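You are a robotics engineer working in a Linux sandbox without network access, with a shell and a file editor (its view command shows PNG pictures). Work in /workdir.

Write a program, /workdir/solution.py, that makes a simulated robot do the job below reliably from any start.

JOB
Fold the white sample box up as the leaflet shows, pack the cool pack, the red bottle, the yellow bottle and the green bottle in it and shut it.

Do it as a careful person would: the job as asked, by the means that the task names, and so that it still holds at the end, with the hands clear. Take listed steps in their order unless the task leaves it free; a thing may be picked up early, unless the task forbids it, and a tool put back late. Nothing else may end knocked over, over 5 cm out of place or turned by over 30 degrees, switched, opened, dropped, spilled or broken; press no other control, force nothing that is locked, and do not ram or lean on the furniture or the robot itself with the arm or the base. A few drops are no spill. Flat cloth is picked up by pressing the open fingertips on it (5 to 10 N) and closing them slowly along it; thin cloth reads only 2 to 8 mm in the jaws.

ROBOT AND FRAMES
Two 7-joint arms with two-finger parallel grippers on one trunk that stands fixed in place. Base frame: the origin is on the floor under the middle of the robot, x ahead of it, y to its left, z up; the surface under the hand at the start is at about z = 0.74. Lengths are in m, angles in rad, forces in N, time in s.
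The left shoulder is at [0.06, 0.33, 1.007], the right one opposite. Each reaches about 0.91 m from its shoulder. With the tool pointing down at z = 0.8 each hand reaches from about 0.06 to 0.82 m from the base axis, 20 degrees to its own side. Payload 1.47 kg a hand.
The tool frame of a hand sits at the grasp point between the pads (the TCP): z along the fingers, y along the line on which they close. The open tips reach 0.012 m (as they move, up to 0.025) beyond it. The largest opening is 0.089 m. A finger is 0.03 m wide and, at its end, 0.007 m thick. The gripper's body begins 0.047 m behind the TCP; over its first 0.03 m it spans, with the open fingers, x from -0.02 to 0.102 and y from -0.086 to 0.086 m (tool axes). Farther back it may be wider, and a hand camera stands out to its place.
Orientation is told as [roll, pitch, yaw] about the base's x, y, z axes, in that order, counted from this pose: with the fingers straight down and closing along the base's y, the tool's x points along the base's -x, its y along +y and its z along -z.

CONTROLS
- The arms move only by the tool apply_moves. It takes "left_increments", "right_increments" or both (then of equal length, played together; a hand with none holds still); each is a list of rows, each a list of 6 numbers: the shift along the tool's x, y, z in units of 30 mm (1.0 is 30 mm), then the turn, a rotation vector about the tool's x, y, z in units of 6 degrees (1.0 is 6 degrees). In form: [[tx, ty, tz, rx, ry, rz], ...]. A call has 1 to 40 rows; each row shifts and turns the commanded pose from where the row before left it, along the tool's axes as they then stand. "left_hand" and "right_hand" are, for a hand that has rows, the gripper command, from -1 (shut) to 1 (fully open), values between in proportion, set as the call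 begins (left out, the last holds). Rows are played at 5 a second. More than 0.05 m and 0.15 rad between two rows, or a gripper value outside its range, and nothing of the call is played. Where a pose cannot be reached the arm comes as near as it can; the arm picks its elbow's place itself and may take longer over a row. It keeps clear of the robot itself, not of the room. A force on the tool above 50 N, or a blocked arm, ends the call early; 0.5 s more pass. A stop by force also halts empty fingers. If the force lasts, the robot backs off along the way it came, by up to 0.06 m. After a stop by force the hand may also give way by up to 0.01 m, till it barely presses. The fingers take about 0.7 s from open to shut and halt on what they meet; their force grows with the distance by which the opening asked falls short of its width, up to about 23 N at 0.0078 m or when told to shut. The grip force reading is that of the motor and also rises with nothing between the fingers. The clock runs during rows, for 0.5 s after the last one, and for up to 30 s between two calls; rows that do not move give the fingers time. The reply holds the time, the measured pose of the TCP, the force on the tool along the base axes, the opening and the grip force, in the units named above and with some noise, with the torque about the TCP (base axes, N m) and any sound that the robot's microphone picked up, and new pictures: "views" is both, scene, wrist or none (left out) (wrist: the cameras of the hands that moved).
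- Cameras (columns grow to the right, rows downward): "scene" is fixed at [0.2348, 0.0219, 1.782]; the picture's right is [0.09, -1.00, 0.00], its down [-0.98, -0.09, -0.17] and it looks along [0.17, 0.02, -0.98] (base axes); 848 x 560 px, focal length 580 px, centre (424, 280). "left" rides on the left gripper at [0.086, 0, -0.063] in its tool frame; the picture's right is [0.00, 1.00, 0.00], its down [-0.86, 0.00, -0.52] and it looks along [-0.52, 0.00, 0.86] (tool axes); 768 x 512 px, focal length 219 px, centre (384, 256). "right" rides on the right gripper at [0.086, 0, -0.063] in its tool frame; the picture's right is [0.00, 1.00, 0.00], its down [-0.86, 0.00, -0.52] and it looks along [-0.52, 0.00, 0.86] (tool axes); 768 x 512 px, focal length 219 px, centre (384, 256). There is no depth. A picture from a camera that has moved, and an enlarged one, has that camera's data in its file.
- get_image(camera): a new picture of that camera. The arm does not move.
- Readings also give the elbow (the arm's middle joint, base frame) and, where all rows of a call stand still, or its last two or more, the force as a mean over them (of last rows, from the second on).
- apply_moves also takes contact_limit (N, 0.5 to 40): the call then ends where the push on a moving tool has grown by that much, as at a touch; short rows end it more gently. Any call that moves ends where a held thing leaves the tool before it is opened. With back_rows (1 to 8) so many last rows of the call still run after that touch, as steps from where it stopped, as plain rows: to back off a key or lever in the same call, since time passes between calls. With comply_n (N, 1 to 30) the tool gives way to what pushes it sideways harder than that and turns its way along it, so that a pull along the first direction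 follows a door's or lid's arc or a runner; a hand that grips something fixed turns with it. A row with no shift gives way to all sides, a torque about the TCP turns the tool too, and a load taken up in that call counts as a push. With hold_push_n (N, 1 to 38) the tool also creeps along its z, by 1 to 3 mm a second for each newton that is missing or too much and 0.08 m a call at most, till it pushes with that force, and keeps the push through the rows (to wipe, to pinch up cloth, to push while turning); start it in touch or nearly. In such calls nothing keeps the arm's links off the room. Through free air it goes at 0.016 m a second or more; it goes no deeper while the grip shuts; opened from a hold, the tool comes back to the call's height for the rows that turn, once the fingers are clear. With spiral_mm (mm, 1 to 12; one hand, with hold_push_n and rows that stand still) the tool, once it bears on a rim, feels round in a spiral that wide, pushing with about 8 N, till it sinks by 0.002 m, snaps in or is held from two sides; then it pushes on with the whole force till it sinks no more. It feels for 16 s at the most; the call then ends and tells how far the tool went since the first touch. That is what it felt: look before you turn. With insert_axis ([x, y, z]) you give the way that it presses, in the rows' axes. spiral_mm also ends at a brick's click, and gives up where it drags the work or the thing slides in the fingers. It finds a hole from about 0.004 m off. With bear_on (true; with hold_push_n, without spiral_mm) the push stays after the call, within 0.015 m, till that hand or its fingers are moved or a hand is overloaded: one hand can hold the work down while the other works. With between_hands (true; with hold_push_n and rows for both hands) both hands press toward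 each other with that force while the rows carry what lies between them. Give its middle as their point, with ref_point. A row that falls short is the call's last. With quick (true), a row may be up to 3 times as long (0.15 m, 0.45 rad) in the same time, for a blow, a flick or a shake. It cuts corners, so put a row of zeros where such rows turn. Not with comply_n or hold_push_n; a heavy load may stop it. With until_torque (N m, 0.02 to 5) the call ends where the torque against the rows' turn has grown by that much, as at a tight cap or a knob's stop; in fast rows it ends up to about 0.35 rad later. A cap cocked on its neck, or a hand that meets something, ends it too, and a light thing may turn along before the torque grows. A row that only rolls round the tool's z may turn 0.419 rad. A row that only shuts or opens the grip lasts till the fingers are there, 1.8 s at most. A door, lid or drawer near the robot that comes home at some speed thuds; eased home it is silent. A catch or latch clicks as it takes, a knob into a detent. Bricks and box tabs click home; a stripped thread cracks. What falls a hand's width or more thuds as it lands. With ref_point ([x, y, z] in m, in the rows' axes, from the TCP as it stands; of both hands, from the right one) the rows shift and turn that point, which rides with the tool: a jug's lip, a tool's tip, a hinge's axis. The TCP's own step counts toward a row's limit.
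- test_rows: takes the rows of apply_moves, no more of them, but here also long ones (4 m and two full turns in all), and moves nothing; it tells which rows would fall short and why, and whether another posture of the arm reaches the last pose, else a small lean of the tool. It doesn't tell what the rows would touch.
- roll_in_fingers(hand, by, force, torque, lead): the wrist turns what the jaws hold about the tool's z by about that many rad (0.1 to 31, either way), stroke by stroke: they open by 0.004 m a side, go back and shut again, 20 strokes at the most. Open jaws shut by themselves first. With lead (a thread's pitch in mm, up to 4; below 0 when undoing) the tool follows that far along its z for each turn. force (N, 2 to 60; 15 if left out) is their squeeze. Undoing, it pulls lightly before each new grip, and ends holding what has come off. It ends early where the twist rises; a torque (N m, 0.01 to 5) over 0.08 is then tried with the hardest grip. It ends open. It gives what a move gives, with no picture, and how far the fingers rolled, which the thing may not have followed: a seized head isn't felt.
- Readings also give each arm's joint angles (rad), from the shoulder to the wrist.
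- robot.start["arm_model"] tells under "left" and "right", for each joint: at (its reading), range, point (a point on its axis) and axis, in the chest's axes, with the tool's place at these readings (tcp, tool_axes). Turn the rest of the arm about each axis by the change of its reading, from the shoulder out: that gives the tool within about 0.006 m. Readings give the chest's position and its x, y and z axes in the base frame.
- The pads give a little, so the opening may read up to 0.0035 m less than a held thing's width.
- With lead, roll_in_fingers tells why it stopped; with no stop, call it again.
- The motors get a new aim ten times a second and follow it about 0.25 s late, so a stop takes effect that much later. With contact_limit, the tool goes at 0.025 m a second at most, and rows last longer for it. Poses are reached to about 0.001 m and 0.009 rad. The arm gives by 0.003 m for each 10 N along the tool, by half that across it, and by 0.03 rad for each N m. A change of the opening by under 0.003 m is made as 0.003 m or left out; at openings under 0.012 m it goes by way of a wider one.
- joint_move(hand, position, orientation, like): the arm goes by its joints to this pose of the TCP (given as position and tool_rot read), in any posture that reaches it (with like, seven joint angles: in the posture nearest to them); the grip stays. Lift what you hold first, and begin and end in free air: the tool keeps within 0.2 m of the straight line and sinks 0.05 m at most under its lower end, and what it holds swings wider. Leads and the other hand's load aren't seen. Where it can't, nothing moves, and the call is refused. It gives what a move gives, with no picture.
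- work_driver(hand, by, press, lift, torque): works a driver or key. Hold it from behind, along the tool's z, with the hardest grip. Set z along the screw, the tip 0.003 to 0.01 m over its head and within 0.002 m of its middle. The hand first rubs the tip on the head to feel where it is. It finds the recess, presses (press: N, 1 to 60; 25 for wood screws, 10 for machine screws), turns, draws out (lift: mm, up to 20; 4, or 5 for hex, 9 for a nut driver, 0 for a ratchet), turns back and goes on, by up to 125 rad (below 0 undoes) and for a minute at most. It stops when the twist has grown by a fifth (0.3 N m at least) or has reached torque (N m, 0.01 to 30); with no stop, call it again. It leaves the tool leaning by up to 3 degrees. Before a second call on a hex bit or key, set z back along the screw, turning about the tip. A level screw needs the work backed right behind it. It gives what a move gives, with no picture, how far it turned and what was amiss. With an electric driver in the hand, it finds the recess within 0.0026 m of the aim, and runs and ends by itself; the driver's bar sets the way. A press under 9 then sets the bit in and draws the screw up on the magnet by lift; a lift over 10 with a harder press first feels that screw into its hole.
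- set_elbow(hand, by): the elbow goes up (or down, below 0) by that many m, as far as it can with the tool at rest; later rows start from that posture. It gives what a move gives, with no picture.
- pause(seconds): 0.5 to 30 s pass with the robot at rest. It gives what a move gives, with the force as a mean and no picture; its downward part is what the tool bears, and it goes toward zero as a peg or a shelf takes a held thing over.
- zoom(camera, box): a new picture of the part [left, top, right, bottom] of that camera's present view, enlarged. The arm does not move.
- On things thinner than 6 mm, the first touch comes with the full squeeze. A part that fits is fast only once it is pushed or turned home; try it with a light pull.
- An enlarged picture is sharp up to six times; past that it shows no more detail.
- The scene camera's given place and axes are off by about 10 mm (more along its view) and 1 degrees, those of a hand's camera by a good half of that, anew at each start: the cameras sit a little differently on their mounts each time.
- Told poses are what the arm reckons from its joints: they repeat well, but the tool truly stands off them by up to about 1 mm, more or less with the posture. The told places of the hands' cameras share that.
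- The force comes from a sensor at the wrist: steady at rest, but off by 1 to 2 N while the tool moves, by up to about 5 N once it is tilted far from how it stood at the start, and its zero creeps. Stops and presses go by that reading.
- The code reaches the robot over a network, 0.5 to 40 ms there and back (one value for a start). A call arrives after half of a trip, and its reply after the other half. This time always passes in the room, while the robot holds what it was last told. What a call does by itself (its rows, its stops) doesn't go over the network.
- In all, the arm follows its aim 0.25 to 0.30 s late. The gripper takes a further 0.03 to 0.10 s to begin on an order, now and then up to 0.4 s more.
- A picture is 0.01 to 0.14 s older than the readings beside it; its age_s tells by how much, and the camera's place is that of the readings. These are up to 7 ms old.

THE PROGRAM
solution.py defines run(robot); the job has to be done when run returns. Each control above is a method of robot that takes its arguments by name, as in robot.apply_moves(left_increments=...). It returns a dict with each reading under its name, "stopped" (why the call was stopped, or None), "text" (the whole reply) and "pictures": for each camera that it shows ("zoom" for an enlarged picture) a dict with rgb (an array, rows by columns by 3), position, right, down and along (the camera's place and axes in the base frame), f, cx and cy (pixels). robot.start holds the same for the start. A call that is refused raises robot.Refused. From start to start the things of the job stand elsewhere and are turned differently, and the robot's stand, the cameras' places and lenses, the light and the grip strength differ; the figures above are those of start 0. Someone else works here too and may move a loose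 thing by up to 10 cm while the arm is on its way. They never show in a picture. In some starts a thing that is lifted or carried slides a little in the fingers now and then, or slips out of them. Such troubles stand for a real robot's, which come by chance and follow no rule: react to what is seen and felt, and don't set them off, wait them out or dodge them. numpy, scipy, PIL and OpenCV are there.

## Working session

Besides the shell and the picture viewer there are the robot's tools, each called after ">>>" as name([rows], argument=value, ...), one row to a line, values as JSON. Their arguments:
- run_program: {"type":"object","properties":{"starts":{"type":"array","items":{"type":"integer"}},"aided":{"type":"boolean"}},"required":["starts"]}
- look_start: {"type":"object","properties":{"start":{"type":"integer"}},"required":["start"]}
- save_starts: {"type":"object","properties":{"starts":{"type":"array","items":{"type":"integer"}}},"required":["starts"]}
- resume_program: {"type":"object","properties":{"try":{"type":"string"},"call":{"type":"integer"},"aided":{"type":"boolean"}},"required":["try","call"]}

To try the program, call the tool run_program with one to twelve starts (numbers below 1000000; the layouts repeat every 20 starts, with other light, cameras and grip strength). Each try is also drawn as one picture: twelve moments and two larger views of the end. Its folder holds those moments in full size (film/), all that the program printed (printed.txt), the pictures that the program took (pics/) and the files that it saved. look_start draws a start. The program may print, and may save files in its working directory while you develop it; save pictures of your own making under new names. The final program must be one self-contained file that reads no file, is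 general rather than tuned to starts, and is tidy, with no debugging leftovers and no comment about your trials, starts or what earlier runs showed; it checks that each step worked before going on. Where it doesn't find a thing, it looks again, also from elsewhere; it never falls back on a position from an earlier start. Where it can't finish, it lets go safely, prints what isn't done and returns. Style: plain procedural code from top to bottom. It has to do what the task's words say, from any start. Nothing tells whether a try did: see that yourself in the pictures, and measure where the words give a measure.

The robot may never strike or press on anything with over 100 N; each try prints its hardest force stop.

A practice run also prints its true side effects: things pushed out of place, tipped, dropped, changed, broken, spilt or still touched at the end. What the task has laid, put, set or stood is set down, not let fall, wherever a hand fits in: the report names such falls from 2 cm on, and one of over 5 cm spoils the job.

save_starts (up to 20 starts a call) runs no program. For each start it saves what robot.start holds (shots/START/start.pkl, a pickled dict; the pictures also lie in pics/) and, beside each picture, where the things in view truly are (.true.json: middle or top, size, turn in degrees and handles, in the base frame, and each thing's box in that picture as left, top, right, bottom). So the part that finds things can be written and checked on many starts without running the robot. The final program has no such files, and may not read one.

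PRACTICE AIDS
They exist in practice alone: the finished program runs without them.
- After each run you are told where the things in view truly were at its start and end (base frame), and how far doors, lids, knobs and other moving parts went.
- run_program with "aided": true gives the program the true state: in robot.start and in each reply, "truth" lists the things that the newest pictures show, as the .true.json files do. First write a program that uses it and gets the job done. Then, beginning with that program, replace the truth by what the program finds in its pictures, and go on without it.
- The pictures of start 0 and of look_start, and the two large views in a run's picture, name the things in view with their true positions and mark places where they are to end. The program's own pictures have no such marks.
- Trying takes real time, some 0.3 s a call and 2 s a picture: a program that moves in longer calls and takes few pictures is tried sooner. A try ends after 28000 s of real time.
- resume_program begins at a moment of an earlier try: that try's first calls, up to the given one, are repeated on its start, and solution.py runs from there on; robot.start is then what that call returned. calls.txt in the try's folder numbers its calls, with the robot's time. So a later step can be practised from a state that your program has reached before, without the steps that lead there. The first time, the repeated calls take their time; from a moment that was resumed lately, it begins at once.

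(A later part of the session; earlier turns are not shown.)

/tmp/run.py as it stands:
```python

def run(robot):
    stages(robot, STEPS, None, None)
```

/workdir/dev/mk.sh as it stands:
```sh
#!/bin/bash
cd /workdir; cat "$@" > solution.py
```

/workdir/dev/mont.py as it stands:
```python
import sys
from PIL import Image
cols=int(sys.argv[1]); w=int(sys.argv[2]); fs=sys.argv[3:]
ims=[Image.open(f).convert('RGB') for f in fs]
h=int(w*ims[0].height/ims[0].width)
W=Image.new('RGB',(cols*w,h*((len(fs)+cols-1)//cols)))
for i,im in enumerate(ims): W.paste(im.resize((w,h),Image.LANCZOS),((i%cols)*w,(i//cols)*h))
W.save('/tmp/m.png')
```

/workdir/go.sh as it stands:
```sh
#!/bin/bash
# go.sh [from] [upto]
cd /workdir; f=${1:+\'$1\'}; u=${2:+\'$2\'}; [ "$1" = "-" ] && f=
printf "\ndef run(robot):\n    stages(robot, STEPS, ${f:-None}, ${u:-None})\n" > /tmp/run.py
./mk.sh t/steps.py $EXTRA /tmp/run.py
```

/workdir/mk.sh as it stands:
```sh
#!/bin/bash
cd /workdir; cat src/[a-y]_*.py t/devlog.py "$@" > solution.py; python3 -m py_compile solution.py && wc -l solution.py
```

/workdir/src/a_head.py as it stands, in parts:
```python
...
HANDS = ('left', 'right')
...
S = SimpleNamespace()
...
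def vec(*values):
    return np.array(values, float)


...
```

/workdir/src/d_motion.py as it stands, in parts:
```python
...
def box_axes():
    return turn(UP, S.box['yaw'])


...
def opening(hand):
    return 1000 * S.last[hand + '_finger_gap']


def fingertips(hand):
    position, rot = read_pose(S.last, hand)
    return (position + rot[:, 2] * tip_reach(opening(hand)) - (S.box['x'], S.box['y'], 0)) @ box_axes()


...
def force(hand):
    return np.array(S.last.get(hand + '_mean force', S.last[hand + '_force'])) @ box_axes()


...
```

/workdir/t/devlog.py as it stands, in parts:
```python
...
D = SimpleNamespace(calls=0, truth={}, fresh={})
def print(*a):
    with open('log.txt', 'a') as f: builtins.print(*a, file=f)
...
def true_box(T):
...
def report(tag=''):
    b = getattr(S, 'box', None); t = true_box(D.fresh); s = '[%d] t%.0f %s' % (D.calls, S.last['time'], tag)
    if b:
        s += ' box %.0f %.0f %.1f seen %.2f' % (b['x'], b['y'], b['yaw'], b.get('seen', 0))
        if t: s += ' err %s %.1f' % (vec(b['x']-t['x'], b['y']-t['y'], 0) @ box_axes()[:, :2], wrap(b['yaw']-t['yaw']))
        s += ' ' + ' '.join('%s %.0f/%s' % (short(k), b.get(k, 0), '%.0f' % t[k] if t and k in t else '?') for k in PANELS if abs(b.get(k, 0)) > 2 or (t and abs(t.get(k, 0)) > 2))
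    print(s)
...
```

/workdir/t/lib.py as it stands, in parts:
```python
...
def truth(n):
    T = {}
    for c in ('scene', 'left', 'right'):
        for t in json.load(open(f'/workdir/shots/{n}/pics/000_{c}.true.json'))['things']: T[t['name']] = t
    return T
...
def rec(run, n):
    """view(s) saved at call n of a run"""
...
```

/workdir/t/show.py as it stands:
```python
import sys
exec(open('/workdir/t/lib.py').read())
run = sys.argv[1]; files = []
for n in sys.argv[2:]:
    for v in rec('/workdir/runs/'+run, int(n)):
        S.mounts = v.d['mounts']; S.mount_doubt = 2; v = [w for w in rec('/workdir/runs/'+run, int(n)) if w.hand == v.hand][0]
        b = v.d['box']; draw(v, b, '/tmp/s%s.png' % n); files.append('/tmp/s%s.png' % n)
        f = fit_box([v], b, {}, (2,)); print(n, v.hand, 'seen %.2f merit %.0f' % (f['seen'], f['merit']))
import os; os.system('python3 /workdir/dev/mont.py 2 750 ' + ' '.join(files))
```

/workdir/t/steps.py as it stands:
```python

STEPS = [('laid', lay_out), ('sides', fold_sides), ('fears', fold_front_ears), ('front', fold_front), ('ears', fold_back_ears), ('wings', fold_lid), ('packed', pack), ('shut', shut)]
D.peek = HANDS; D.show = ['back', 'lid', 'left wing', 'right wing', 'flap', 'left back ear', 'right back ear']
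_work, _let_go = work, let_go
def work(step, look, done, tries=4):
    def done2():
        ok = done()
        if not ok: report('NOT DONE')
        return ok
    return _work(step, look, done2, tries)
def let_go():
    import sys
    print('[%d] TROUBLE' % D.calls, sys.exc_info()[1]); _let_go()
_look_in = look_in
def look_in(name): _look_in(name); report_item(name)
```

```bash
cd /workdir; d=$(ls -d runs/072*); cut -c1-230 $d/log.txt; grep -n -A60 "hover.*tuck_wings" $d/trace.txt | head -60 | cut -c1-210
```

```text
   [19] STOP stopped in row 2 (left hand): the held thing left the tool; the commanded pose is now the 
   [43] STOP stopped in row 2 (left hand): the held thing left the tool; the commanded pose is now the 
   [55] STOP stopped in row 2 (left hand): the held thing left the tool; the commanded pose is now the 
[73] t159 laid box 459 245 -57.5 seen 0.90 err [ 0.6 -0.2] 0.2 
[97] t203 NOT DONE box 458 245 -57.5 seen 0.97 err [ 0.7 -0.5] 0.3 rs 19/19
[136] t271 sides box 459 244 -57.6 seen 0.87 err [ 0.5 -0.3] 0.3 ls 74/73 lfe -2/-4 lbe -4/-4 rs 71/72
[169] t328 fears box 458 244 -57.6 seen 0.90 err [ 0.3 -0.4] 0.2 ls 66/66 lfe 85/87 lbe -4/-4 rs 56/57 rfe 85/86
   [200] STOP stopped in row 3 (right hand): the held thing left the tool; the commanded pose is now the
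   [222] HEARD click, click
[223] t427 front box 458 243 -56.0 seen 0.89 err [ 0.6 -0.4] 0.2 front 90/89 top 84/79 inner 95/100 ls 89/88 lfe 90/90 lbe -2/-4 rs 89/90 rfe 90/90
[271] t513 ears box 414 243 -90.0 seen 0.82 err [1.1 0.1] 0.1 front 90/89 top 84/86 inner 95/93 ls 89/89 lfe 90/90 lbe 90/90 rs 89/90 rfe 90/90 rbe 90/90
[317] t622 wings box 410 246 -90.8 seen 0.78 err [ 0.5 -0.1] 0.2 front 90/? top 84/87 inner 95/? back 37/? flap 55/? ls 89/89 lfe 90/90 lbe 89/90 lw 50/50 rs 89/89 rfe 90/90 rbe 90/90 rw 49/50
   [336] STOP stopped in row 5 (right hand): the force on the tool changed by as much as was asked; the 
[341] cool pack at [-53.9   1.6   3. ] 90 miss 0.15 true [-53.1   2.8  13. ] 180 tilt 0
[358] red bottle at [-11.4   1.1   3. ] -90 miss 0.14 true [-11.3   1.8  18. ] -90 tilt 0
[379] yellow bottle at [21.1  0.5  3. ] -91 miss 0.41 true [22.8  2.3 18. ] -90 tilt 0
[396] green bottle at [56.9  1.2  3. ] -90 miss 0.37 true [55.8  1.8 18. ] -90 tilt 0
[396] t763 packed box 409 247 -91.0 seen 0.89 err [-0.  -0.4] -0.1 front 90/89 top 84/87 inner 95/92 back 38/37 lid -2/? flap 55/? ls 89/89 lfe 90/90 lbe 90/90 lw 50/? rs 89/89 rfe 90/90 rbe 89/90 rw 50/?
   [421] STOP stopped in row 3 (left hand): the held thing left the tool; the commanded pose is now the 
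[429] t837 NOT DONE box 436 252 -88.0 seen 0.81 err [0.8 4.7] 0.0 front 90/? top 84/87 inner 95/? back 93/? lid 79/85 flap 87/54 ls 89/89 lfe 90/90 lbe 92/89 lw 83/87 rs 89/89 rfe 90/90 rbe 90/? rw 87/87
[434] TROUBLE the lid does not go down
[439] t869 NOT DONE box 436 252 -88.0 seen 0.66 err [0.8 4.6] 0.1 front 90/? top 84/? inner 95/? back 93/86 lid 82/88 flap 87/? ls 89/89 lfe 90/90 lbe 92/89 lw 82/87 rs 89/89 rfe 90/90 rbe 90/89 rw 87/87
[447] t897 shut box 435 254 -91.1 seen 0.48 err [-1.6  4.4] -3.0 front 90/? top 84/? inner 95/? back 86/86 lid 91/88 flap 87/? ls 89/89 lfe 90/90 lbe 92/89 lw 82/87 rs 89/89 rfe 90/90 rbe 89/89 rw 89/87
397:397 travel:589<hover:772<tuck_wings:1714 | L17 tip[-167.4  174.4  165.8] F[ 0.8 -0.4  0.1] g30.5 | R17 tip[168.  174.  166.2] F[-0.1  0.7  0.8] g31.9
398-398 track:739<check_place:764<hover:774 left true [0.1 0.6] 0.1 back 37 flap 54 ls 89 lbe 90 lw 50 rs 89 rbe 90 rw 50
399-399 track:739<check_place:764<hover:774 right true [0.1 0.6] 0.1 back 37 flap 54 ls 89 lbe 90 lw 50 rs 89 rbe 90 rw 50
400-400 push_wings:1705<tuck_wings:1715<close_lid:1782 | L7 tip[-152.8  209.    66.3] F[ 0.6 -0.3 -0.2] g30.5 | R7 tip[152.7 208.4  66.5] F[-0.6  0.9  0.5] g31.9
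401-401 push_wings:1705<tuck_wings:1717<close_lid:1782 | L21 tip[-118.6   73.5  135.5] F[-0.1 -0.1 -0.2] g30.5 | R21 tip[119.   73.4 135.7] F[0.2 0.7 0.5] g31.7
402-402 push_wings:1705<tuck_wings:1719<close_lid:1782 | L17 tip[-88.1  66.3 145.1] F[-5.1 -0.4 -0.1] g31.2 | R17 tip[ 87.3  67.  144.8] F[5.2 0.9 0.5] g32.9
403-403 push_wings:1705<tuck_wings:1721<close_lid:1782 | L11 tip[-85.9  14.1 116.1] F[-3.  -0.3  1.1] g30.7 | R11 tip[ 86.   14.1 116.1] F[3.6 0.4 2.6] g32.4
404-404 push_wings:1705<tuck_wings:1721<close_lid:1782 | L8 tip[-85.6  -5.1  83.3] F[-2.5 -1.2  2.4] g31.2 | R8 tip[85.6 -6.4 83. ] F[ 2.7 -0.1  1. ] g32.4
405-405 push_wings:1705<tuck_wings:1721<close_lid:1782 | L5 tip[-85.7  -9.   66.8] F[-2.3 -1.1  2.7] g31.9 | R5 tip[ 85.6 -10.7  66.2] F[2.3 0.2 1.2] g33.1
406-406 push_wings:1705<tuck_wings:1724<close_lid:1782 | L4 tip[-90.1 -10.   66.1] F[ 0.4 -0.3  2.2] g31.2 | R4 tip[ 90.1 -10.6  65.6] F[ 1.3 -0.   0.2] g31.9
407-407 track:739<tuck_wings:1727<close_lid:1782 left true [-0.3 -7.5] 1.2 lid 66 flap 54 ls 89 lfe 90 lbe 90 lw 87 rs 89 rfe 90 rbe 90 rw 87
408-408 track:739<tuck_wings:1727<close_lid:1782 right true [-0.3 -7.5] 1.2 lid 66 flap 54 ls 89 lfe 90 lbe 90 lw 87 rs 89 rfe 90 rbe 90 rw 87
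409-409 tuck_flap:1746<close_lid:1786<shut:1791 | L13 tip[-0.2 46.6 85.9] F[ 0.6 -0.5  1. ] g30.5
410-410 tuck_flap:1747<close_lid:1786<shut:1791 | L3 tip[-0.5 50.6 66. ] F[ 0.9 -0.6  0.8] g80.4
411-411 tuck_flap:1748<close_lid:1786<shut:1791 | L9 tip[-0.4 36.1 54.9] F[1.  0.9 2.5] g80.4
412-412 tuck_flap:1749<close_lid:1786<shut:1791 | R37 tip[  10.6 -109.9   96.1] F[-0.2  0.4  0.4] g0.0
413-413 track:739<tuck_flap:1752<close_lid:1786 left true [ -1.6 -10.9] 0.2 front 89 top 87 inner 92 back 90 lid 65 flap 54 lbe 90 lw 86 rbe 90 rw 87
414-414 track:739<tuck_flap:1752<close_lid:1786 right true [ -1.6 -10.9] 0.2 front 89 top 87 inner 92 back 90 lid 65 flap 54 lbe 90 lw 86 rbe 90 rw 87
415-415 lower:540<tuck_flap:1753<close_lid:1786 | R4 tip[  11.2 -106.9   68.1] F[-0.4  0.6  0.6] g0.0
416-416 tuck_flap:1754<close_lid:1786<shut:1791 | L15 tip[-0.1 38.2 58.5] F[0.6 2.  9.8] g83.3 | R15 tip[ 10.9 -69.5  64.2] F[-0.3 -4.2  0.5] g0.0
417-417 tuck_flap:1757<close_lid:1786<shut:1791 | L6 tip[ 0.2 37.6 54.3] F[0.7 3.1 7. ] g82.3 | R6 tip[ 10.9 -68.3  58.6] F[-0.5 -2.2  0.6] g0.0
418-418 tuck_flap:1757<close_lid:1786<shut:1791 | L6 tip[-0.  36.1 51.3] F[0.6 2.1 6.5] g82.8 | R6 tip[ 11.  -68.8  50. ] F[-0.2 -2.3  0.6] g0.0
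419-419 tuck_flap:1757<close_lid:1786<shut:1791 | L4 tip[ 0.  35.6 49.5] F[0.6 3.2 4.3] g82.8 | R4 tip[ 10.7 -68.6  46.4] F[ 0.8 -2.   2.6] g0.0
420-420 tuck_flap:1759<close_lid:1786<shut:1791 | L0 tip[ 0.  35.1 49.6] F[0.6 2.6 4.8] g82.8 | R6 tip[ 12.  -93.9  80.5] F[-0.3 -0.2 -0.4] g0.0
421-421 tuck_flap:1760<close_lid:1786<shut:1791 | L11 tip[-0.3 52.7 90.6] F[ 0.8 -0.6  0.3] g79.9 STOP
422-422 tuck_flap:1760<close_lid:1786<shut:1791 | L9 tip[-200.    61.6  176.4] F[ 0.9 -0.3  0.6] g79.7 | R9 tip[ 10.9 -94.1  81.7] F[-0.5  0.6  0.6] g0.0
423-423 travel:589<press_lid:1769<close_lid:1787 | R5 tip[  0.1 -42.5  97.5] F[-0.3  0.4  0.9] g0.0
424-424 track:739<press_lid:1770<close_lid:1787 right true [-6.3 24.4] 1.0 front 89 top 87 inner 92 lid 70 flap 56 lfe 90 lw 86 rs 89 rfe 90 rw 87
425-425 press_lid:1771<close_lid:1787<shut:1791 | R5 tip[ -0.4 -44.   52.8] F[ 1.9 -2.9  8. ] g0.0
426-426 press_lid:1773<close_lid:1787<shut:1791 | R6 tip[ -0.2 -43.2 101.6] F[-0.5  0.6  0.4] g0.0
427-427 travel:589<overview:755<shut:1791 | L27 tip[-114.9   28.4  179.1] F[ 0.1 -0.4 -0.6] g79.7 | R27 tip[115.1  29.9 169.7] F[-0.4  0.9  0.5] g0.0
428-428 track:739<overview:756<shut:1791 left true [-8.3 38.1] 3.0 top 87 lid 85 flap 54 ls 89 lfe 90 lbe 89 lw 87 rs 89 rfe 90 rw 87
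429-429 track:739<overview:756<shut:1791 right true [-8.3 38.1] 3.0 top 87 lid 85 flap 54 ls 89 lfe 90 lbe 89 lw 87 rs 89 rfe 90 rw 87
430-430 travel:589<close_lid:1784<shut:1791 | L7 tip[-160.7    0.3  118.9] F[ 0.3 -0.3 -0.4] g79.7 | R7 tip[159.8   0.  110.1] F[-0.4  0.6  0.4] g0.0
431-431 travel:589<press_lid:1769<close_lid:1787 | R27 tip[ -0.1 -43.2  96.6] F[-0.3  0.5  0.5] g0.0
432-432 track:739<press_lid:1770<close_lid:1787 right true [-0.8 -4.6] -0.0 front 89 top 87 inner 92 lid 85 flap 54 ls 89 lfe 90 lw 87 rfe 90 rw 87
433-433 press_lid:1771<close_lid:1787<shut:1791 | R5 tip[ -1.2 -44.1  53. ] F[ 0.9 -1.1  7.2] g0.0
434-434 press_lid:1773<close_lid:1787<shut:1791 | R6 tip[  0.4 -43.3 101.8] F[-0.4  0.4  0.7] g0.0
435-435 let_go:608<let_go:1948<shut:1791 | L4 tip[-160.6    0.2  122.3] F[ 0.5 -0.2 -0.2] g88.8
436-436 let_go:613<let_go:1948<shut:1791 | L5 tip[-160.3    0.7  172.2] F[ 0.7 -0.5 -0.2] g88.8 | R5 tip[ 12.7 -43.3 149.3] F[-0.4  0.5  0.6] g0.0
437-437 travel:589<overview:755<shut:1791 | L27 tip[-114.3   28.3  182.1] F[ 0.3 -0.4 -0.5] g88.8 | R27 tip[114.8  29.7 169.5] F[-0.3  0.8  0.5] g0.0
438-438 track:739<overview:756<shut:1791 left true [-0.9 -4.7] -0.1 back 86 lid 88 ls 89 lfe 90 lbe 89 lw 87 rs 89 rfe 90 rbe 89 rw 87
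439-439 track:739<overview:756<shut:1791 right true [-0.9 -4.7] -0.1 back 86 lid 88 ls 89 lfe 90 lbe 89 lw 87 rs 89 rfe 90 rbe 89 rw 87
440-440 travel:589<close_lid:1784<shut:1791 | L7 tip[-159.7    0.7  122.6] F[ 0.1 -0.3 -0.1] g88.8 | R7 tip[159.4  -0.4 109.7] F[-0.2  0.5  0.4] g0.0
441-441 travel:589<press_lid:1769<close_lid:1787 | R27 tip[ -0.3 -43.8  95.9] F[-0.6  0.5  0.6] g0.0
442-442 track:739<press_lid:1770<close_lid:1787 right true [-0.7 -4.5] 0.0 front 89 top 87 inner 92 lid 88 flap 42 ls 89 lfe 90 lw 87 rfe 90 rw 87
443-443 press_lid:1771<close_lid:1787<shut:1791 | R5 tip[ -1.6 -45.8  52.5] F[ 1.4 -2.3  7.5] g0.0
444-444 press_lid:1773<close_lid:1787<shut:1791 | R6 tip[  0.  -43.9 100.8] F[-0.4  0.6  0.3] g0.0
445-445 travel:589<overview:755<shut:1791 | L27 tip[-113.8   28.4  182.4] F[ 0.2 -0.3 -0.5] g88.8 | R27 tip[114.6  29.  168.9] F[-0.5  0.7  0.4] g0.0
446-446 track:739<overview:756<shut:1791 left true [ -0.9 -20.6] -0.4 back 86 lid 88 ls 89 lfe 90 lbe 89 lw 87 rs 89 rfe 90 rbe 89 rw 87
447-447 track:739<overview:756<shut:1791 right true [ -0.9 -20.6] -0.4 back 86 lid 88 ls 89 lfe 90 lbe 89 lw 87 rs 89 rfe 90 rbe 89 rw 87
```

```bash
cd /workdir; cat > /tmp/g.py <<'E'
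exec(open('/workdir/t/lib.py').read())
run='/workdir/runs/072_start104'
for n in (398,399,407,408,413,414,424,428,429,432,438,442,446):
    v = rec(run,n)[0]; b=v.d['box']; t=v.true
    print(n, 'bel %.1f %.1f %.1f seen %.2f merit %.0f back %.0f lid %.0f flap %.0f' % (b['x'],b['y'],b['yaw'],b['seen'],b['merit'],b['back'],b['lid'],b['flap']), 'true %.1f %.1f %.1f' % (t['x'],t['y'],t['yaw']), {k:round(t[k]) for k in ('back','lid','flap') if k in t})
E
python3 /tmp/g.py; python3 t/show.py 072_start104 407 408 413 414 424 429
```

```text
398 bel 409.2 246.8 -91.0 seen 0.89 merit 201 back 38 lid -2 flap 55 true 409.8 246.8 -90.9 {'back': 37, 'lid': 0, 'flap': 54}
399 bel 409.2 246.8 -91.0 seen 0.89 merit 201 back 38 lid -2 flap 55 true 409.8 246.8 -90.9 {'back': 37, 'lid': 0, 'flap': 54}
407 bel 404.8 244.2 -91.2 seen 0.69 merit 306 back 85 lid 68 flap 54 true 397.3 244.7 -90.0 {'lid': 66, 'flap': 54}
408 bel 404.8 244.2 -91.2 seen 0.69 merit 306 back 85 lid 68 flap 54 true 397.3 244.7 -90.0 {'lid': 66, 'flap': 54}
413 bel 404.8 244.2 -91.2 seen 0.69 merit 306 back 85 lid 68 flap 54 true 394.0 246.0 -91.0 {'back': 90, 'lid': 65, 'flap': 54}
414 bel 404.8 244.2 -91.2 seen 0.69 merit 306 back 85 lid 68 flap 54 true 394.0 246.0 -91.0 {'back': 90, 'lid': 65, 'flap': 54}
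424 bel 392.8 244.7 -91.0 seen 0.63 merit 127 back 87 lid 80 flap 92 true 417.3 250.5 -90.0 {'lid': 70, 'flap': 56}
428 bel 392.8 244.7 -91.0 seen 0.63 merit 127 back 87 lid 92 flap 87 true 431.0 252.3 -88.0 {'lid': 85, 'flap': 54}
429 bel 392.8 244.7 -91.0 seen 0.63 merit 127 back 87 lid 92 flap 87 true 431.0 252.3 -88.0 {'lid': 85, 'flap': 54}
432 bel 435.8 251.7 -88.0 seen 0.81 merit 298 back 93 lid 79 flap 87 true 431.1 252.3 -88.0 {'lid': 85, 'flap': 54}
438 bel 435.8 251.7 -88.0 seen 0.81 merit 298 back 93 lid 79 flap 87 true 431.0 252.4 -88.1 {'back': 86, 'lid': 88}
442 bel 435.7 251.8 -88.0 seen 0.66 merit 203 back 93 lid 82 flap 87 true 431.1 252.3 -88.0 {'lid': 88, 'flap': 42}
446 bel 451.7 252.3 -87.7 seen 0.67 merit 98 back 87 lid 92 flap 87 true 431.0 252.4 -88.1 {'back': 86, 'lid': 88}
407 left seen 0.40 merit 11
408 right seen 0.34 merit 5
413 left seen 0.45 merit 23
414 right seen 0.17 merit -27
424 right seen 0.32 merit 5
429 right seen 0.08 merit -72
```

View /tmp/m.png

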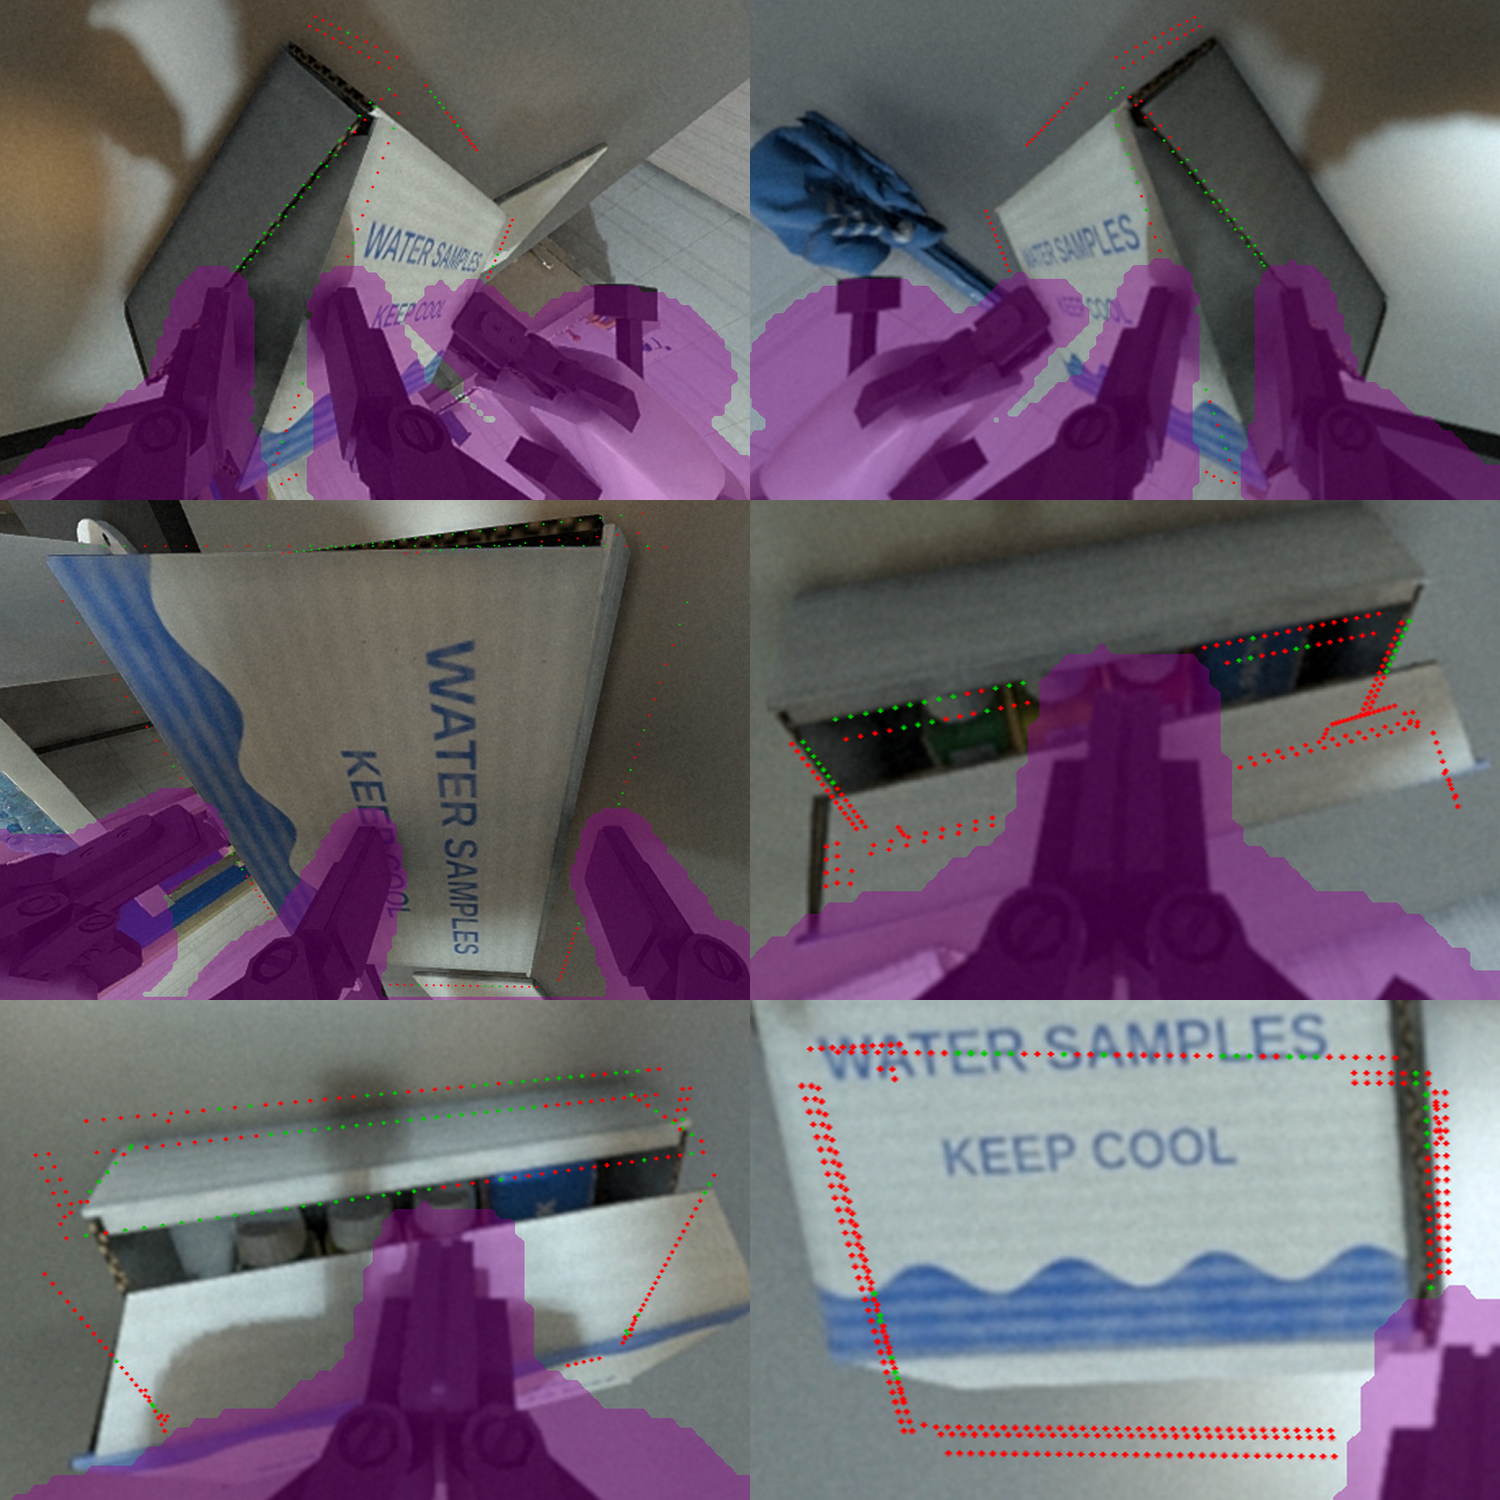

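```bash
cd /workdir; for r in 070_start33 070_start26 069_start25; do echo $r; grep -A24 "track.*tuck_wings:17[2]" runs/$r/trace.txt | sed -n 2,21p | sed -E 's/<[a-z_]+:[0-9]+//g' | cut -c1-150; done; grep -h "track.*<press_lid" runs/0{67,69,70}*/trace.txt | sed -E 's/.*true//' | cut -c1-110
```

```text
070_start33
363 track:739 right true [ 0.5 -4.5] 0.3 lid 67 flap 54 ls 89 lfe 90 lbe 90 lw 86 rs 90 rfe 90 rbe 90 rw 88
364 tuck_flap:1739 | L13 tip[ 0.2 45.4 85.5] F[ 0.4 -1.   1.1] g30.4
365 tuck_flap:1740 | L3 tip[ 0.1 49.7 65.4] F[ 0.4 -0.7  0.5] g79.7
366 tuck_flap:1741 | L9 tip[-0.2 35.7 54.4] F[0.6 0.6 2. ] g80.0
367 tuck_flap:1742 | R37 tip[  10.6 -110.    96.7] F[-0.4 -0.1 -0.5] g0.0
368 track:739 left true [ 0.5 -1.3] -0.0 front 89 top 84 inner 95 back 91 lid 67 flap 54 lbe 90 lw 86 rbe 90 rw 88
369 track:739 right true [ 0.5 -1.3] -0.0 front 89 top 84 inner 95 back 91 lid 67 flap 54 lbe 90 lw 86 rbe 90 rw 88
370 lower:540 | R4 tip[  10.7 -106.9   68.7] F[-0.2 -0.1  0. ] g0.0
371 tuck_flap:1747 | L15 tip[-0.  38.9 59. ] F[-0.7  3.6  8.7] g83.1 | R15 tip[ 10.8 -69.   63.9] F[-0.3 -4.9 -0.3] g0.0
372 tuck_flap:1750 | L6 tip[ 0.1 37.4 53.1] F[0.1 2.5 7.5] g81.5 | R6 tip[  9.9 -69.2  58.9] F[-0.3 -3.4 -1.3] g0.0
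373 tuck_flap:1750 | L6 tip[-0.1 35.4 50. ] F[0.2 2.5 5.1] g81.2 | R6 tip[ 10.2 -70.1  49.7] F[-1.1 -3.5 -0.3] g0.0
374 tuck_flap:1750 | L4 tip[-0.1 34.9 48.9] F[0.1 2.5 5.3] g81.5 | R4 tip[ 10.1 -70.3  46.2] F[-0.  -3.4  1.1] g0.0
375 tuck_flap:1752 | L0 tip[-0.1 34.7 48.5] F[0.2 2.2 5.2] g81.2 | R6 tip[ 11.4 -94.8  80.5] F[-0.6  0.1 -0.4] g0.0
376 tuck_flap:1753 | L11 tip[-0.  52.7 89.7] F[ 0.4 -0.8  1.1] g79.7 STOP
377 tuck_flap:1753 | L9 tip[-200.    62.6  176.4] F[ 0.6 -1.   1. ] g79.7 | R9 tip[ 11.2 -94.4  81.3] F[-0.6  0.2 -0.4] g0.0
378 travel:589 | R5 tip[ -0.1 -43.2  97.8] F[-0.4  0.  -0.2] g0.0
379 track:739 right true [ 0.3 -1.5] 0.3 front 89 top 84 inner 95 lid 80 flap 93 lfe 90 lw 87 rs 90 rfe 90 rw 87
380 press_lid:1764 | R5 tip[  0.3 -43.4  49.4] F[ 0.2 -0.9  2.6] g0.0
381 press_lid:1766 | R6 tip[ -0.  -42.5 102.1] F[-0.3  0.3 -0.3] g0.0
382 travel:589 | L27 tip[-114.9   28.2  179. ] F[ 0.2 -0.4  0.5] g79.7 | R27 tip[115.3  30.  170.7] F[-0.3  0.1 -0.1] g0.0
070_start26
354 track:739 right true [1.4 1.5] 0.7 lid 68 flap 54 ls 89 lfe 90 lbe 90 lw 87 rs 90 rfe 90 rbe 90 rw 92
355 tuck_flap:1739 | L13 tip[ 0.6 46.3 85.7] F[0.3 1.  0.4] g30.3
356 tuck_flap:1740 | L3 tip[ 0.5 50.2 65.8] F[0.5 0.8 0.1] g80.2
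357 tuck_flap:1741 | L9 tip[ 0.6 35.8 54.4] F[0.9 2.2 1.5] g80.9
358 tuck_flap:1742 | R37 tip[  10.5 -108.8   96.8] F[0.5 0.4 0. ] g0.0
359 track:739 left true [-1.7  1. ] 0.2 front 89 top 86 inner 93 back 91 lid 67 flap 54 lbe 90 lw 87 rbe 90 rw 87
360 track:739 right true [-1.7  1. ] 0.2 front 89 top 86 inner 93 back 91 lid 67 flap 54 lbe 90 lw 87 rbe 90 rw 87
361 lower:540 | R4 tip[  10.6 -105.8   69.3] F[0.2 0.5 0.2] g0.0
362 tuck_flap:1747 | L15 tip[ 0.6 38.4 57.6] F[1.1 4.7 6.4] g80.2 | R15 tip[ 10.1 -66.4  67.1] F[ 0.6 -3.3 -1.3] g0.0
363 tuck_flap:1750 | L6 tip[ 0.3 37.9 53.5] F[0.5 2.5 1.3] g78.9 | R6 tip[  9.1 -68.8  60.9] F[ 1.1 -2.2  0.8] g0.0 STOP
364 tuck_flap:1750 | L4 tip[ 0.4 36.9 52.1] F[0.3 4.2 6. ] g80.2 | R4 tip[ 10.  -68.7  58.6] F[-1.2 -3.6 -0.1] g0.0
365 tuck_flap:1750 | L6 tip[ 0.4 35.2 49.4] F[0.6 4.5 4.2] g79.9 | R6 tip[ 10.4 -69.9  50. ] F[-0.6 -3.3  0.1] g0.0
366 tuck_flap:1750 | L4 tip[ 0.4 34.1 48.3] F[-0.1  5.2  3.7] g80.2 | R4 tip[ 10.3 -70.1  45.9] F[ 1.9 -4.6  2.6] g0.0
367 tuck_flap:1752 | L0 tip[ 0.4 33.6 48. ] F[0.1 3.4 3.9] g79.9 | R6 tip[ 12.  -94.   80.3] F[0.6 0.1 0. ] g0.0
368 tuck_flap:1753 | L11 tip[-200.5   61.5  175.9] F[ 0.2  0.2 -0.1] g78.9
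369 travel:589 | R5 tip[  1.2 -42.5  96.6] F[0.2 0.5 0.1] g0.0
370 track:739 right true [-0.7 -1.8] 0.3 front 89 top 86 inner 93 lid 81 flap 93 lfe 90 lw 87 rs 90 rfe 90 rw 87
371 press_lid:1764 | R5 tip[  1.  -42.2  48.3] F[ 0.5 -0.6  2.7] g0.0
372 press_lid:1766 | R6 tip[  1.2 -42.5 101.3] F[0.4 0.6 0.1] g0.0
373 travel:589 | L27 tip[-114.7   27.8  177.9] F[-0.2 -0.3 -0.4] g78.9 | R27 tip[115.6  30.5 169.3] F[ 0.3  0.6 -0.1] g0.0
069_start25
395 track:739 right true [ 0.1 -2.8] 1.3 lid 66 flap 54 ls 89 lfe 90 lbe 90 lw 87 rs 90 rfe 90 rbe 90 rw 87
396 tuck_flap:1739 | L13 tip[ 0.3 45.6 86.2] F[-0.2  0.3 -0.9] g30.4
397 tuck_flap:1740 | L3 tip[-0.1 49.9 65.7] F[-0.2  0.4 -1.2] g80.4
398 tuck_flap:1741 | L9 tip[ 0.  36.1 55.4] F[-0.2  1.6  0.2] g80.4
399 tuck_flap:1742 | R37 tip[  10.7 -110.1   95.8] F[-1.   0.2 -0.9] g0.0
400 track:739 left true [-1.2 -1.2] 0.1 front 89 top 87 inner 92 back 91 lid 67 flap 54 lbe 90 lw 87 rbe 90 rw 87
401 track:739 right true [-1.2 -1.2] 0.1 front 89 top 87 inner 92 back 91 lid 67 flap 54 lbe 90 lw 87 rbe 90 rw 87
402 lower:540 | R4 tip[  11.1 -106.9   68.3] F[-1.   0.2 -0.7] g0.0
403 tuck_flap:1747 | L15 tip[-0.7 38.3 58.2] F[-2.4  5.   7.4] g81.2 | R15 tip[ 10.1 -67.3  66.7] F[-0.7 -4.3 -3.6] g0.0
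404 tuck_flap:1750 | L6 tip[-0.6 36.3 52.4] F[-2.2  2.9  4.1] g80.4 | R6 tip[ 10.1 -69.6  57.9] F[-1.2 -3.2 -0.9] g0.0
405 tuck_flap:1750 | L6 tip[-0.7 35.1 50.2] F[-1.7  4.   2.9] g80.8 | R6 tip[ 10.  -70.9  49.4] F[-0.6 -3.4 -0.9] g0.0
406 tuck_flap:1750 | L4 tip[-0.6 34.4 48.8] F[-0.7  3.1  4.5] g80.8 | R4 tip[ 10.2 -70.9  45.5] F[ 0.5 -3.7  1.3] g0.0
407 tuck_flap:1752 | L0 tip[-0.6 34.2 48.3] F[-0.7  3.   3.7] g80.4 | R6 tip[ 12.  -94.9  80.5] F[-0.9  0.4 -0.6] g0.0
408 tuck_flap:1753 | L11 tip[-0.4 53.  89.9] F[-0.1  0.3 -0.6] g79.2 STOP
409 tuck_flap:1753 | L9 tip[-200.1   61.9  176.3] F[-0.   0.1 -0.6] g79.2 | R9 tip[ 11.3 -94.1  81.4] F[-0.6  0.2 -1. ] g0.0
410 travel:589 | R5 tip[  0.2 -42.7  96.9] F[-0.8  0.8 -0.9] g0.0
411 track:739 right true [-2.1 -2. ] 0.2 front 89 top 87 inner 92 lid 80 flap 93 lfe 90 lw 87 rs 89 rfe 90 rw 87
412 press_lid:1764 | R5 tip[ -0.1 -43.   49.1] F[-0.5 -0.2  1.4] g0.0
413 press_lid:1766 | R6 tip[ -0.  -43.3 101.8] F[-0.5  0.5 -1. ] g0.0
414 travel:589 | L27 tip[-114.8   27.9  178.6] F[-0.2  0.2  0.1] g79.2 | R27 tip[114.9  29.4 170.1] F[-0.4  0.2 -1. ] g0.0
 [-1.2 -2.2] 0.3 front 89 top 85 inner 94 lid 80 flap 92 lfe 90 lw 87 rs 89 rfe 90 rw 87
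 [-0.4 -1.3] 0.1 front 89 top 86 inner 93 lid 80 flap 92 ls 89 lfe 90 lw 87 rs 89 rfe 90 rw 87
 [-1.1 -2.5] 0.7 front 89 top 87 inner 92 back 87 lid 81 flap 92 lfe 90 lw 87 rs 89 rfe 90 rw 87
 [-0.5 -0.6] 0.3 front 89 top 86 inner 93 lid 81 flap 92 ls 89 lfe 90 lw 87 rs 89 rfe 90 rw 87
 [-1.  -2.2] 0.2 front 89 top 83 inner 96 lid 81 flap 92 lfe 90 lw 87 rs 89 rfe 90 rw 87
 [0.2 0.1] 0.3 front 89 top 86 inner 93 lid 80 flap 94 ls 89 lfe 90 lw 87 rs 89 rfe 90 rw 87
 [ 0.5 -2.2] -0.2 front 89 top 86 inner 92 lid 82 flap 91 lfe 90 lw 87 rs 89 rfe 90 rw 87
 [-0.2 -2.1] -0.6 front 89 top 86 inner 93 lid 80 flap 94 lfe 90 lw 87 rs 89 rfe 90 rw 87
 [ 0.4 -1.7] -0.3 front 89 top 87 inner 92 lid 80 flap 92 lfe 90 lw 87 rs 89 rfe 90 rw 87
 [-1.1 -1.6] 0.1 front 89 top 87 inner 92 lid 79 flap 93 lfe 90 lw 87 rs 90 rfe 90 rw 87
 [-2.1 -2. ] 0.2 front 89 top 87 inner 92 lid 80 flap 93 lfe 90 lw 87 rs 89 rfe 90 rw 87
 [-0.7 -1.8] 0.3 front 89 top 86 inner 93 lid 81 flap 93 lfe 90 lw 87 rs 90 rfe 90 rw 87
 [-0.6 -0.4] 0.0 front 89 top 88 inner 92 lid 79 flap 94 lfe 90 lw 87 rs 90 rfe 90 rw 87
 [-2.3 -3.5] 0.1 front 89 top 85 inner 94 back 86 lid 82 flap 91 ls 89 lfe 90 lw 87 rs 89 rw 87
 [-1.2 -2.4] 0.2 front 89 top 84 inner 95 back 86 lid 80 flap 91 ls 89 lfe 90 lw 87 rs 89 rw 87
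 [ 0.3 -1.5] 0.3 front 89 top 84 inner 95 lid 80 flap 93 lfe 90 lw 87 rs 90 rfe 90 rw 87
 [-0.4 -1.8] -0.0 front 89 top 84 inner 95 lid 82 flap 91 lfe 90 lw 87 rs 90 rfe 90 rw 87
 [-0.7 -4.3] -0.1 front 89 top 87 inner 92 back 88 lid 83 flap 93 ls 89 lw 87 rs 90 rfe 90 rw 87
 [-0.5 -1.5] 0.1 front 89 top 87 inner 92 lid 81 flap 91 lfe 90 lw 87 rs 90 rfe 90 rw 87
```

```bash
cd /workdir; cat > t/x.py <<'E'
D.peek = ()
_take = take_reply
def take_reply(r):
    _take(r)
    if D.calls > 404:
        T = {}
        for c in ('scene', 'right'): S.robot.r.get_image(camera=c); T.update({t['name'].replace('white sample ', ''): t for t in S.robot.r.get_image(camera=c).get('truth') or []}) if 0 else T.update({t['name'].replace('white sample ', ''): t for t in S.robot.r.get_image(camera=c).get('truth') or []})
        t = true_box(T) or {}
        print(D.calls, ' '.join('%s%s F%s g%.0f' % (h[0].upper(), fingertips(h), force(h), opening(h)) for h in HANDS), vec(t['x']-S.box['x'], t['y']-S.box['y'], 0) @ box_axes()[:, :2] if t else '', {k: round(t[k]) for k in ('back', 'lid', 'flap') if k in t}, T.get('box', {}).get('tilt'))
    return r
E
python3 - <<'E'
s=open('/workdir/t/x.py').read()
i=s.index("        for c in ('scene'"); j=s.index("        t = true_box")
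open('/workdir/t/x.py','w').write(s[:i]+"        for c in ('scene', 'right'): T.update({t['name'].replace('white sample ', ''): t for t in S.robot.r.get_image(camera=c).get('truth') or []})\n"+s[j:]+"\nSTEPS[-1] = ('shut', close_lid)\n")
E
EXTRA=t/x.py ./go.sh 072_start104:packed
```

```text
1965 solution.py
```

>>> resume_program(try="072_start104", call=396, aided=true)

```text
start 104: the program ran to its end; ended at 830 s after 64 calls; force stops 0; side effects: none; picture: runs/073_start104/film.png
truly, at the start (base frame, m): white sample box middle [0.469, 0.205, 0.741], turned 98.0 degrees; cool pack middle [0.482, -0.045, 0.758], turned 44.0 degrees; white sample box inside top [0.467, 0.205, 0.743], turned 98.0 degrees; red bottle middle [0.441, -0.167, 0.763], turned 44.0 degrees; yellow bottle middle [0.4, -0.123, 0.763], turned 44.0 degrees; green bottle middle [0.358, -0.08, 0.763], turned 44.0 degrees; white sample box right side middle [0.453, 0.323, 0.741], turned to 0.0 degrees (shut 90.0, open 0.0); white sample box front wall middle [0.559, 0.217, 0.741], turned to -0.0 degrees (shut 90.0, open 0.0); white sample box back wall middle [0.379, 0.194, 0.741], turned to -0.0 degrees (shut 90.0, open 0.0); white sample box right front ear middle [0.545, 0.335, 0.741], turned to -0.0 degrees (shut 90.0, open 0.0); white sample board middle [0.438, -0.086, 0.744], turned 44.0 degrees; white sample box wall top middle [0.583, 0.221, 0.741], turned to -0.0 degrees (shut 90.0, open 0.0); white sample box right back ear middle [0.364, 0.311, 0.741], turned to 0.0 degrees (shut 90.0, open 0.0); white sample box inner wall middle [0.607, 0.224, 0.741], turned to 0.0 degrees (shut 90.0, open 0.0); white sample box left side middle [0.484,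 0.088, 0.741], turned to 0.0 degrees (shut 90.0, open 0.0); white sample box left front ear middle [0.576, 0.101, 0.741], turned to -0.0 degrees (shut 90.0, open 0.0)
truly, at the end (base frame, m): white sample box wall top middle [0.33, 0.247, 0.785], turned to 86.6 degrees (shut 90.0, open 0.0); white sample box lid middle [0.403, 0.245, 0.786], turned to 92.0 degrees (shut 90.0, open 0.0); white sample box lid flap middle [0.338, 0.246, 0.77], turned to 87.2 degrees (shut 90.0, open 0.0); white sample box inner wall middle [0.334, 0.246, 0.764], turned to 92.4 degrees (shut 90.0, open 0.0); white sample box front wall middle [0.326, 0.247, 0.763], turned to 89.3 degrees (shut 90.0, open 0.0); white sample box right lid wing middle [0.399, 0.153, 0.77], turned to 87.3 degrees (shut 90.0, open 0.0); white sample box right side middle [0.394, 0.149, 0.763], turned to 89.3 degrees (shut 90.0, open 0.0); white sample box left lid wing middle [0.401, 0.338, 0.77], turned to 87.2 degrees (shut 90.0, open 0.0); white sample box left side middle [0.397, 0.342, 0.763], turned to 88.9 degrees (shut 90.0, open 0.0); white sample box back wall middle [0.466, 0.244, 0.763], turned to 86.9 degrees (shut 90.0, open 0.0); white sample box left back ear middle [0.463, 0.317, 0.763], turned to 89.3 degrees (shut 90.0, open 0.0); white sample board middle [0.438, -0.086, 0.744], turned 44.0 degrees; blue work t-shirt middle [0.605, 0.817, 0.784], its own corners (two of the hem, then the upper outer ends) [[0.7, 0.827, 0.745], [0.595, 0.798, 0.742], [0.685, 0.947, 0.752], [0.675, 0.758, 0.741]], the middle of its top edge [0.494, 0.85, 0.745], 12% lying open
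truly, parts that move: white sample box right side turns from 90 (shut) to 0 (open) degrees: 0 at the start, 0 to 139 on the way, 89.3 at the end; white sample box front wall turns from 90 (shut) to 0 (open) degrees: -0 at the start, -0 to 91.6 on the way, 89.3 at the end; white sample box back wall turns from 90 (shut) to 0 (open) degrees: -0 at the start, -0.3 to 90.6 on the way, 86.9 at the end; white sample box right front ear turns from 90 (shut) to 0 (open) degrees: -0 at the start, -8.7 to 165.3 on the way, 89.5 at the end; white sample box wall top turns from 90 (shut) to 0 (open) degrees: -0 at the start, -0 to 97.2 on the way, 86.6 at the end; white sample box right back ear turns from 90 (shut) to 0 (open) degrees: 0 at the start, -8.6 to 172 on the way, 89.1 at the end; white sample box inner wall turns from 90 (shut) to 0 (open) degrees: 0 at the start, 0 to 109.4 on the way, 92.4 at the end; white sample box left side turns from 90 (shut) to 0 (open) degrees: 0 at the start, 0 to 142.4 on the way, 88.9 at the end
```

```bash
cd /workdir; cut -c1-200 runs/073*/log.txt
```

```text
405 L[-86.   -9.6  66.8] F[-1.6 -0.5  2.5] g32 R[ 85.9 -10.9  65.5] F[ 3.2 -0.5  1.2] g33 [-0.3 -8. ] {'lid': 67, 'flap': 54} 0
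406 L[-90.2 -10.   65.7] F[ 0.7 -0.6  2.8] g31 R[90.3 -9.9 66.1] F[ 0.6  0.5 -0. ] g32 [-0.7 -7.7] {'lid': 67, 'flap': 54} 0
409 L[ 0.6 46.  85.8] F[ 0.8 -0.6  1.2] g30 R[90.1 -1.6 66. ] F[0.1 1.  0.4] g32 [-1.   1.4] {'back': 90, 'lid': 66, 'flap': 54} 0
410 L[-0.1 50.1 66. ] F[ 0.9 -0.4  0.9] g80 R[89.9 -1.6 66.1] F[0.1 0.5 0.7] g32 [-1.   1.4] {'back': 90, 'lid': 66, 'flap': 54} 0
411 L[-0.1 36.2 55. ] F[1.  0.9 3.3] g81 R[89.8 -1.6 66. ] F[-0.4  0.5  0.5] g32 [-1.1 -1.8] {'back': 91, 'lid': 66, 'flap': 54} 0
412 L[-0.2 36.1 54.6] F[1.2 0.9 2.4] g80 R[  11.2 -110.2   96.7] F[-0.6  0.6  0.5] g0 [-1.3 -2.4] {'back': 91, 'lid': 67, 'flap': 54} 0
415 L[-0.1 39.2 54.6] F[1.1 0.9 2.4] g80 R[  11.7 -106.6   69. ] F[-0.5  0.6  0.6] g0 [-1.   0.7] {'back': 91, 'lid': 67, 'flap': 54} 0
416 L[ 0.1 39.6 59. ] F[1.2 4.  9.1] g83 R[ 10.8 -69.9  64. ] F[-0.7 -4.7  0.6] g0 [-1.2  0.3] {'back': 84, 'lid': 70, 'flap': 92} 0
417 L[-0.  37.7 53.6] F[1.2 2.8 8.9] g82 R[ 10.7 -69.2  58.1] F[-0.2 -2.9 -1. ] g0 [-1.2  0.3] {'back': 85, 'lid': 75, 'flap': 97} 0
418 L[-0.3 36.  50.8] F[1.2 2.1 5.9] g81 R[ 10.5 -70.3  49.6] F[-0.6 -2.9  0.6] g0 [-1.2  0.3] {'back': 86, 'lid': 78, 'flap': 98} 0
419 L[-0.3 35.2 49.1] F[0.9 2.5 6. ] g82 R[ 10.4 -70.2  45.4] F[ 0.6 -3.4  1.9] g0 [-1.2  0.3] {'back': 87, 'lid': 80, 'flap': 100} 0
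420 L[-0.3 35.1 48.7] F[0.9 2.1 5.9] g81 R[ 11.7 -95.   81.6] F[-0.3  1.1  0.2] g0 [-1.2  0.3] {'back': 87, 'lid': 80, 'flap': 92} 0
   [421] STOP stopped in row 3 (left hand): the held thing left the tool; the commanded pose is now the 
421 L[-0.6 52.7 90. ] F[ 0.7 -0.7  0.3] g80 R[ 11.2 -94.9  81.3] F[-0.5  0.8  0.3] g0 [-1.6 -1.7] {'back': 87, 'lid': 80, 'flap': 92} 0
422 L[-200.1   61.9  176.3] F[ 1.1 -0.6  0.7] g80 R[ 11.2 -94.9  81.4] F[-0.3  0.6  0.4] g0 [-1.6 -1.7] {'back': 87, 'lid': 80, 'flap': 92} 0
423 L[-199.8   62.   176.2] F[ 0.8 -0.4  0.5] g80 R[  0.  -43.7  97.2] F[-0.5  0.8  0.7] g0 [-1.6 -1.7] {'back': 87, 'lid': 80, 'flap': 92} 0
425 L[-197.9   65.7  176.2] F[ 0.7 -0.3  0.6] g80 R[ -0.  -43.5  48.6] F[-0.3  0.1  2.8] g0  {} None
426 L[-197.9   65.8  176.1] F[ 0.7 -0.3  0.7] g80 R[  0.4 -42.7 102.4] F[-0.5  0.7  0.5] g0  {} None
[426] t830 shut box 395 245 -90.6 seen 0.72 front 90/? top 84/? inner 95/? back 87/? lid 92/? flap 87/? ls 89/? lfe 90/? lbe 91/? lw 87/? rs 89/? rfe 90/? rbe 89/? rw 89/?
```

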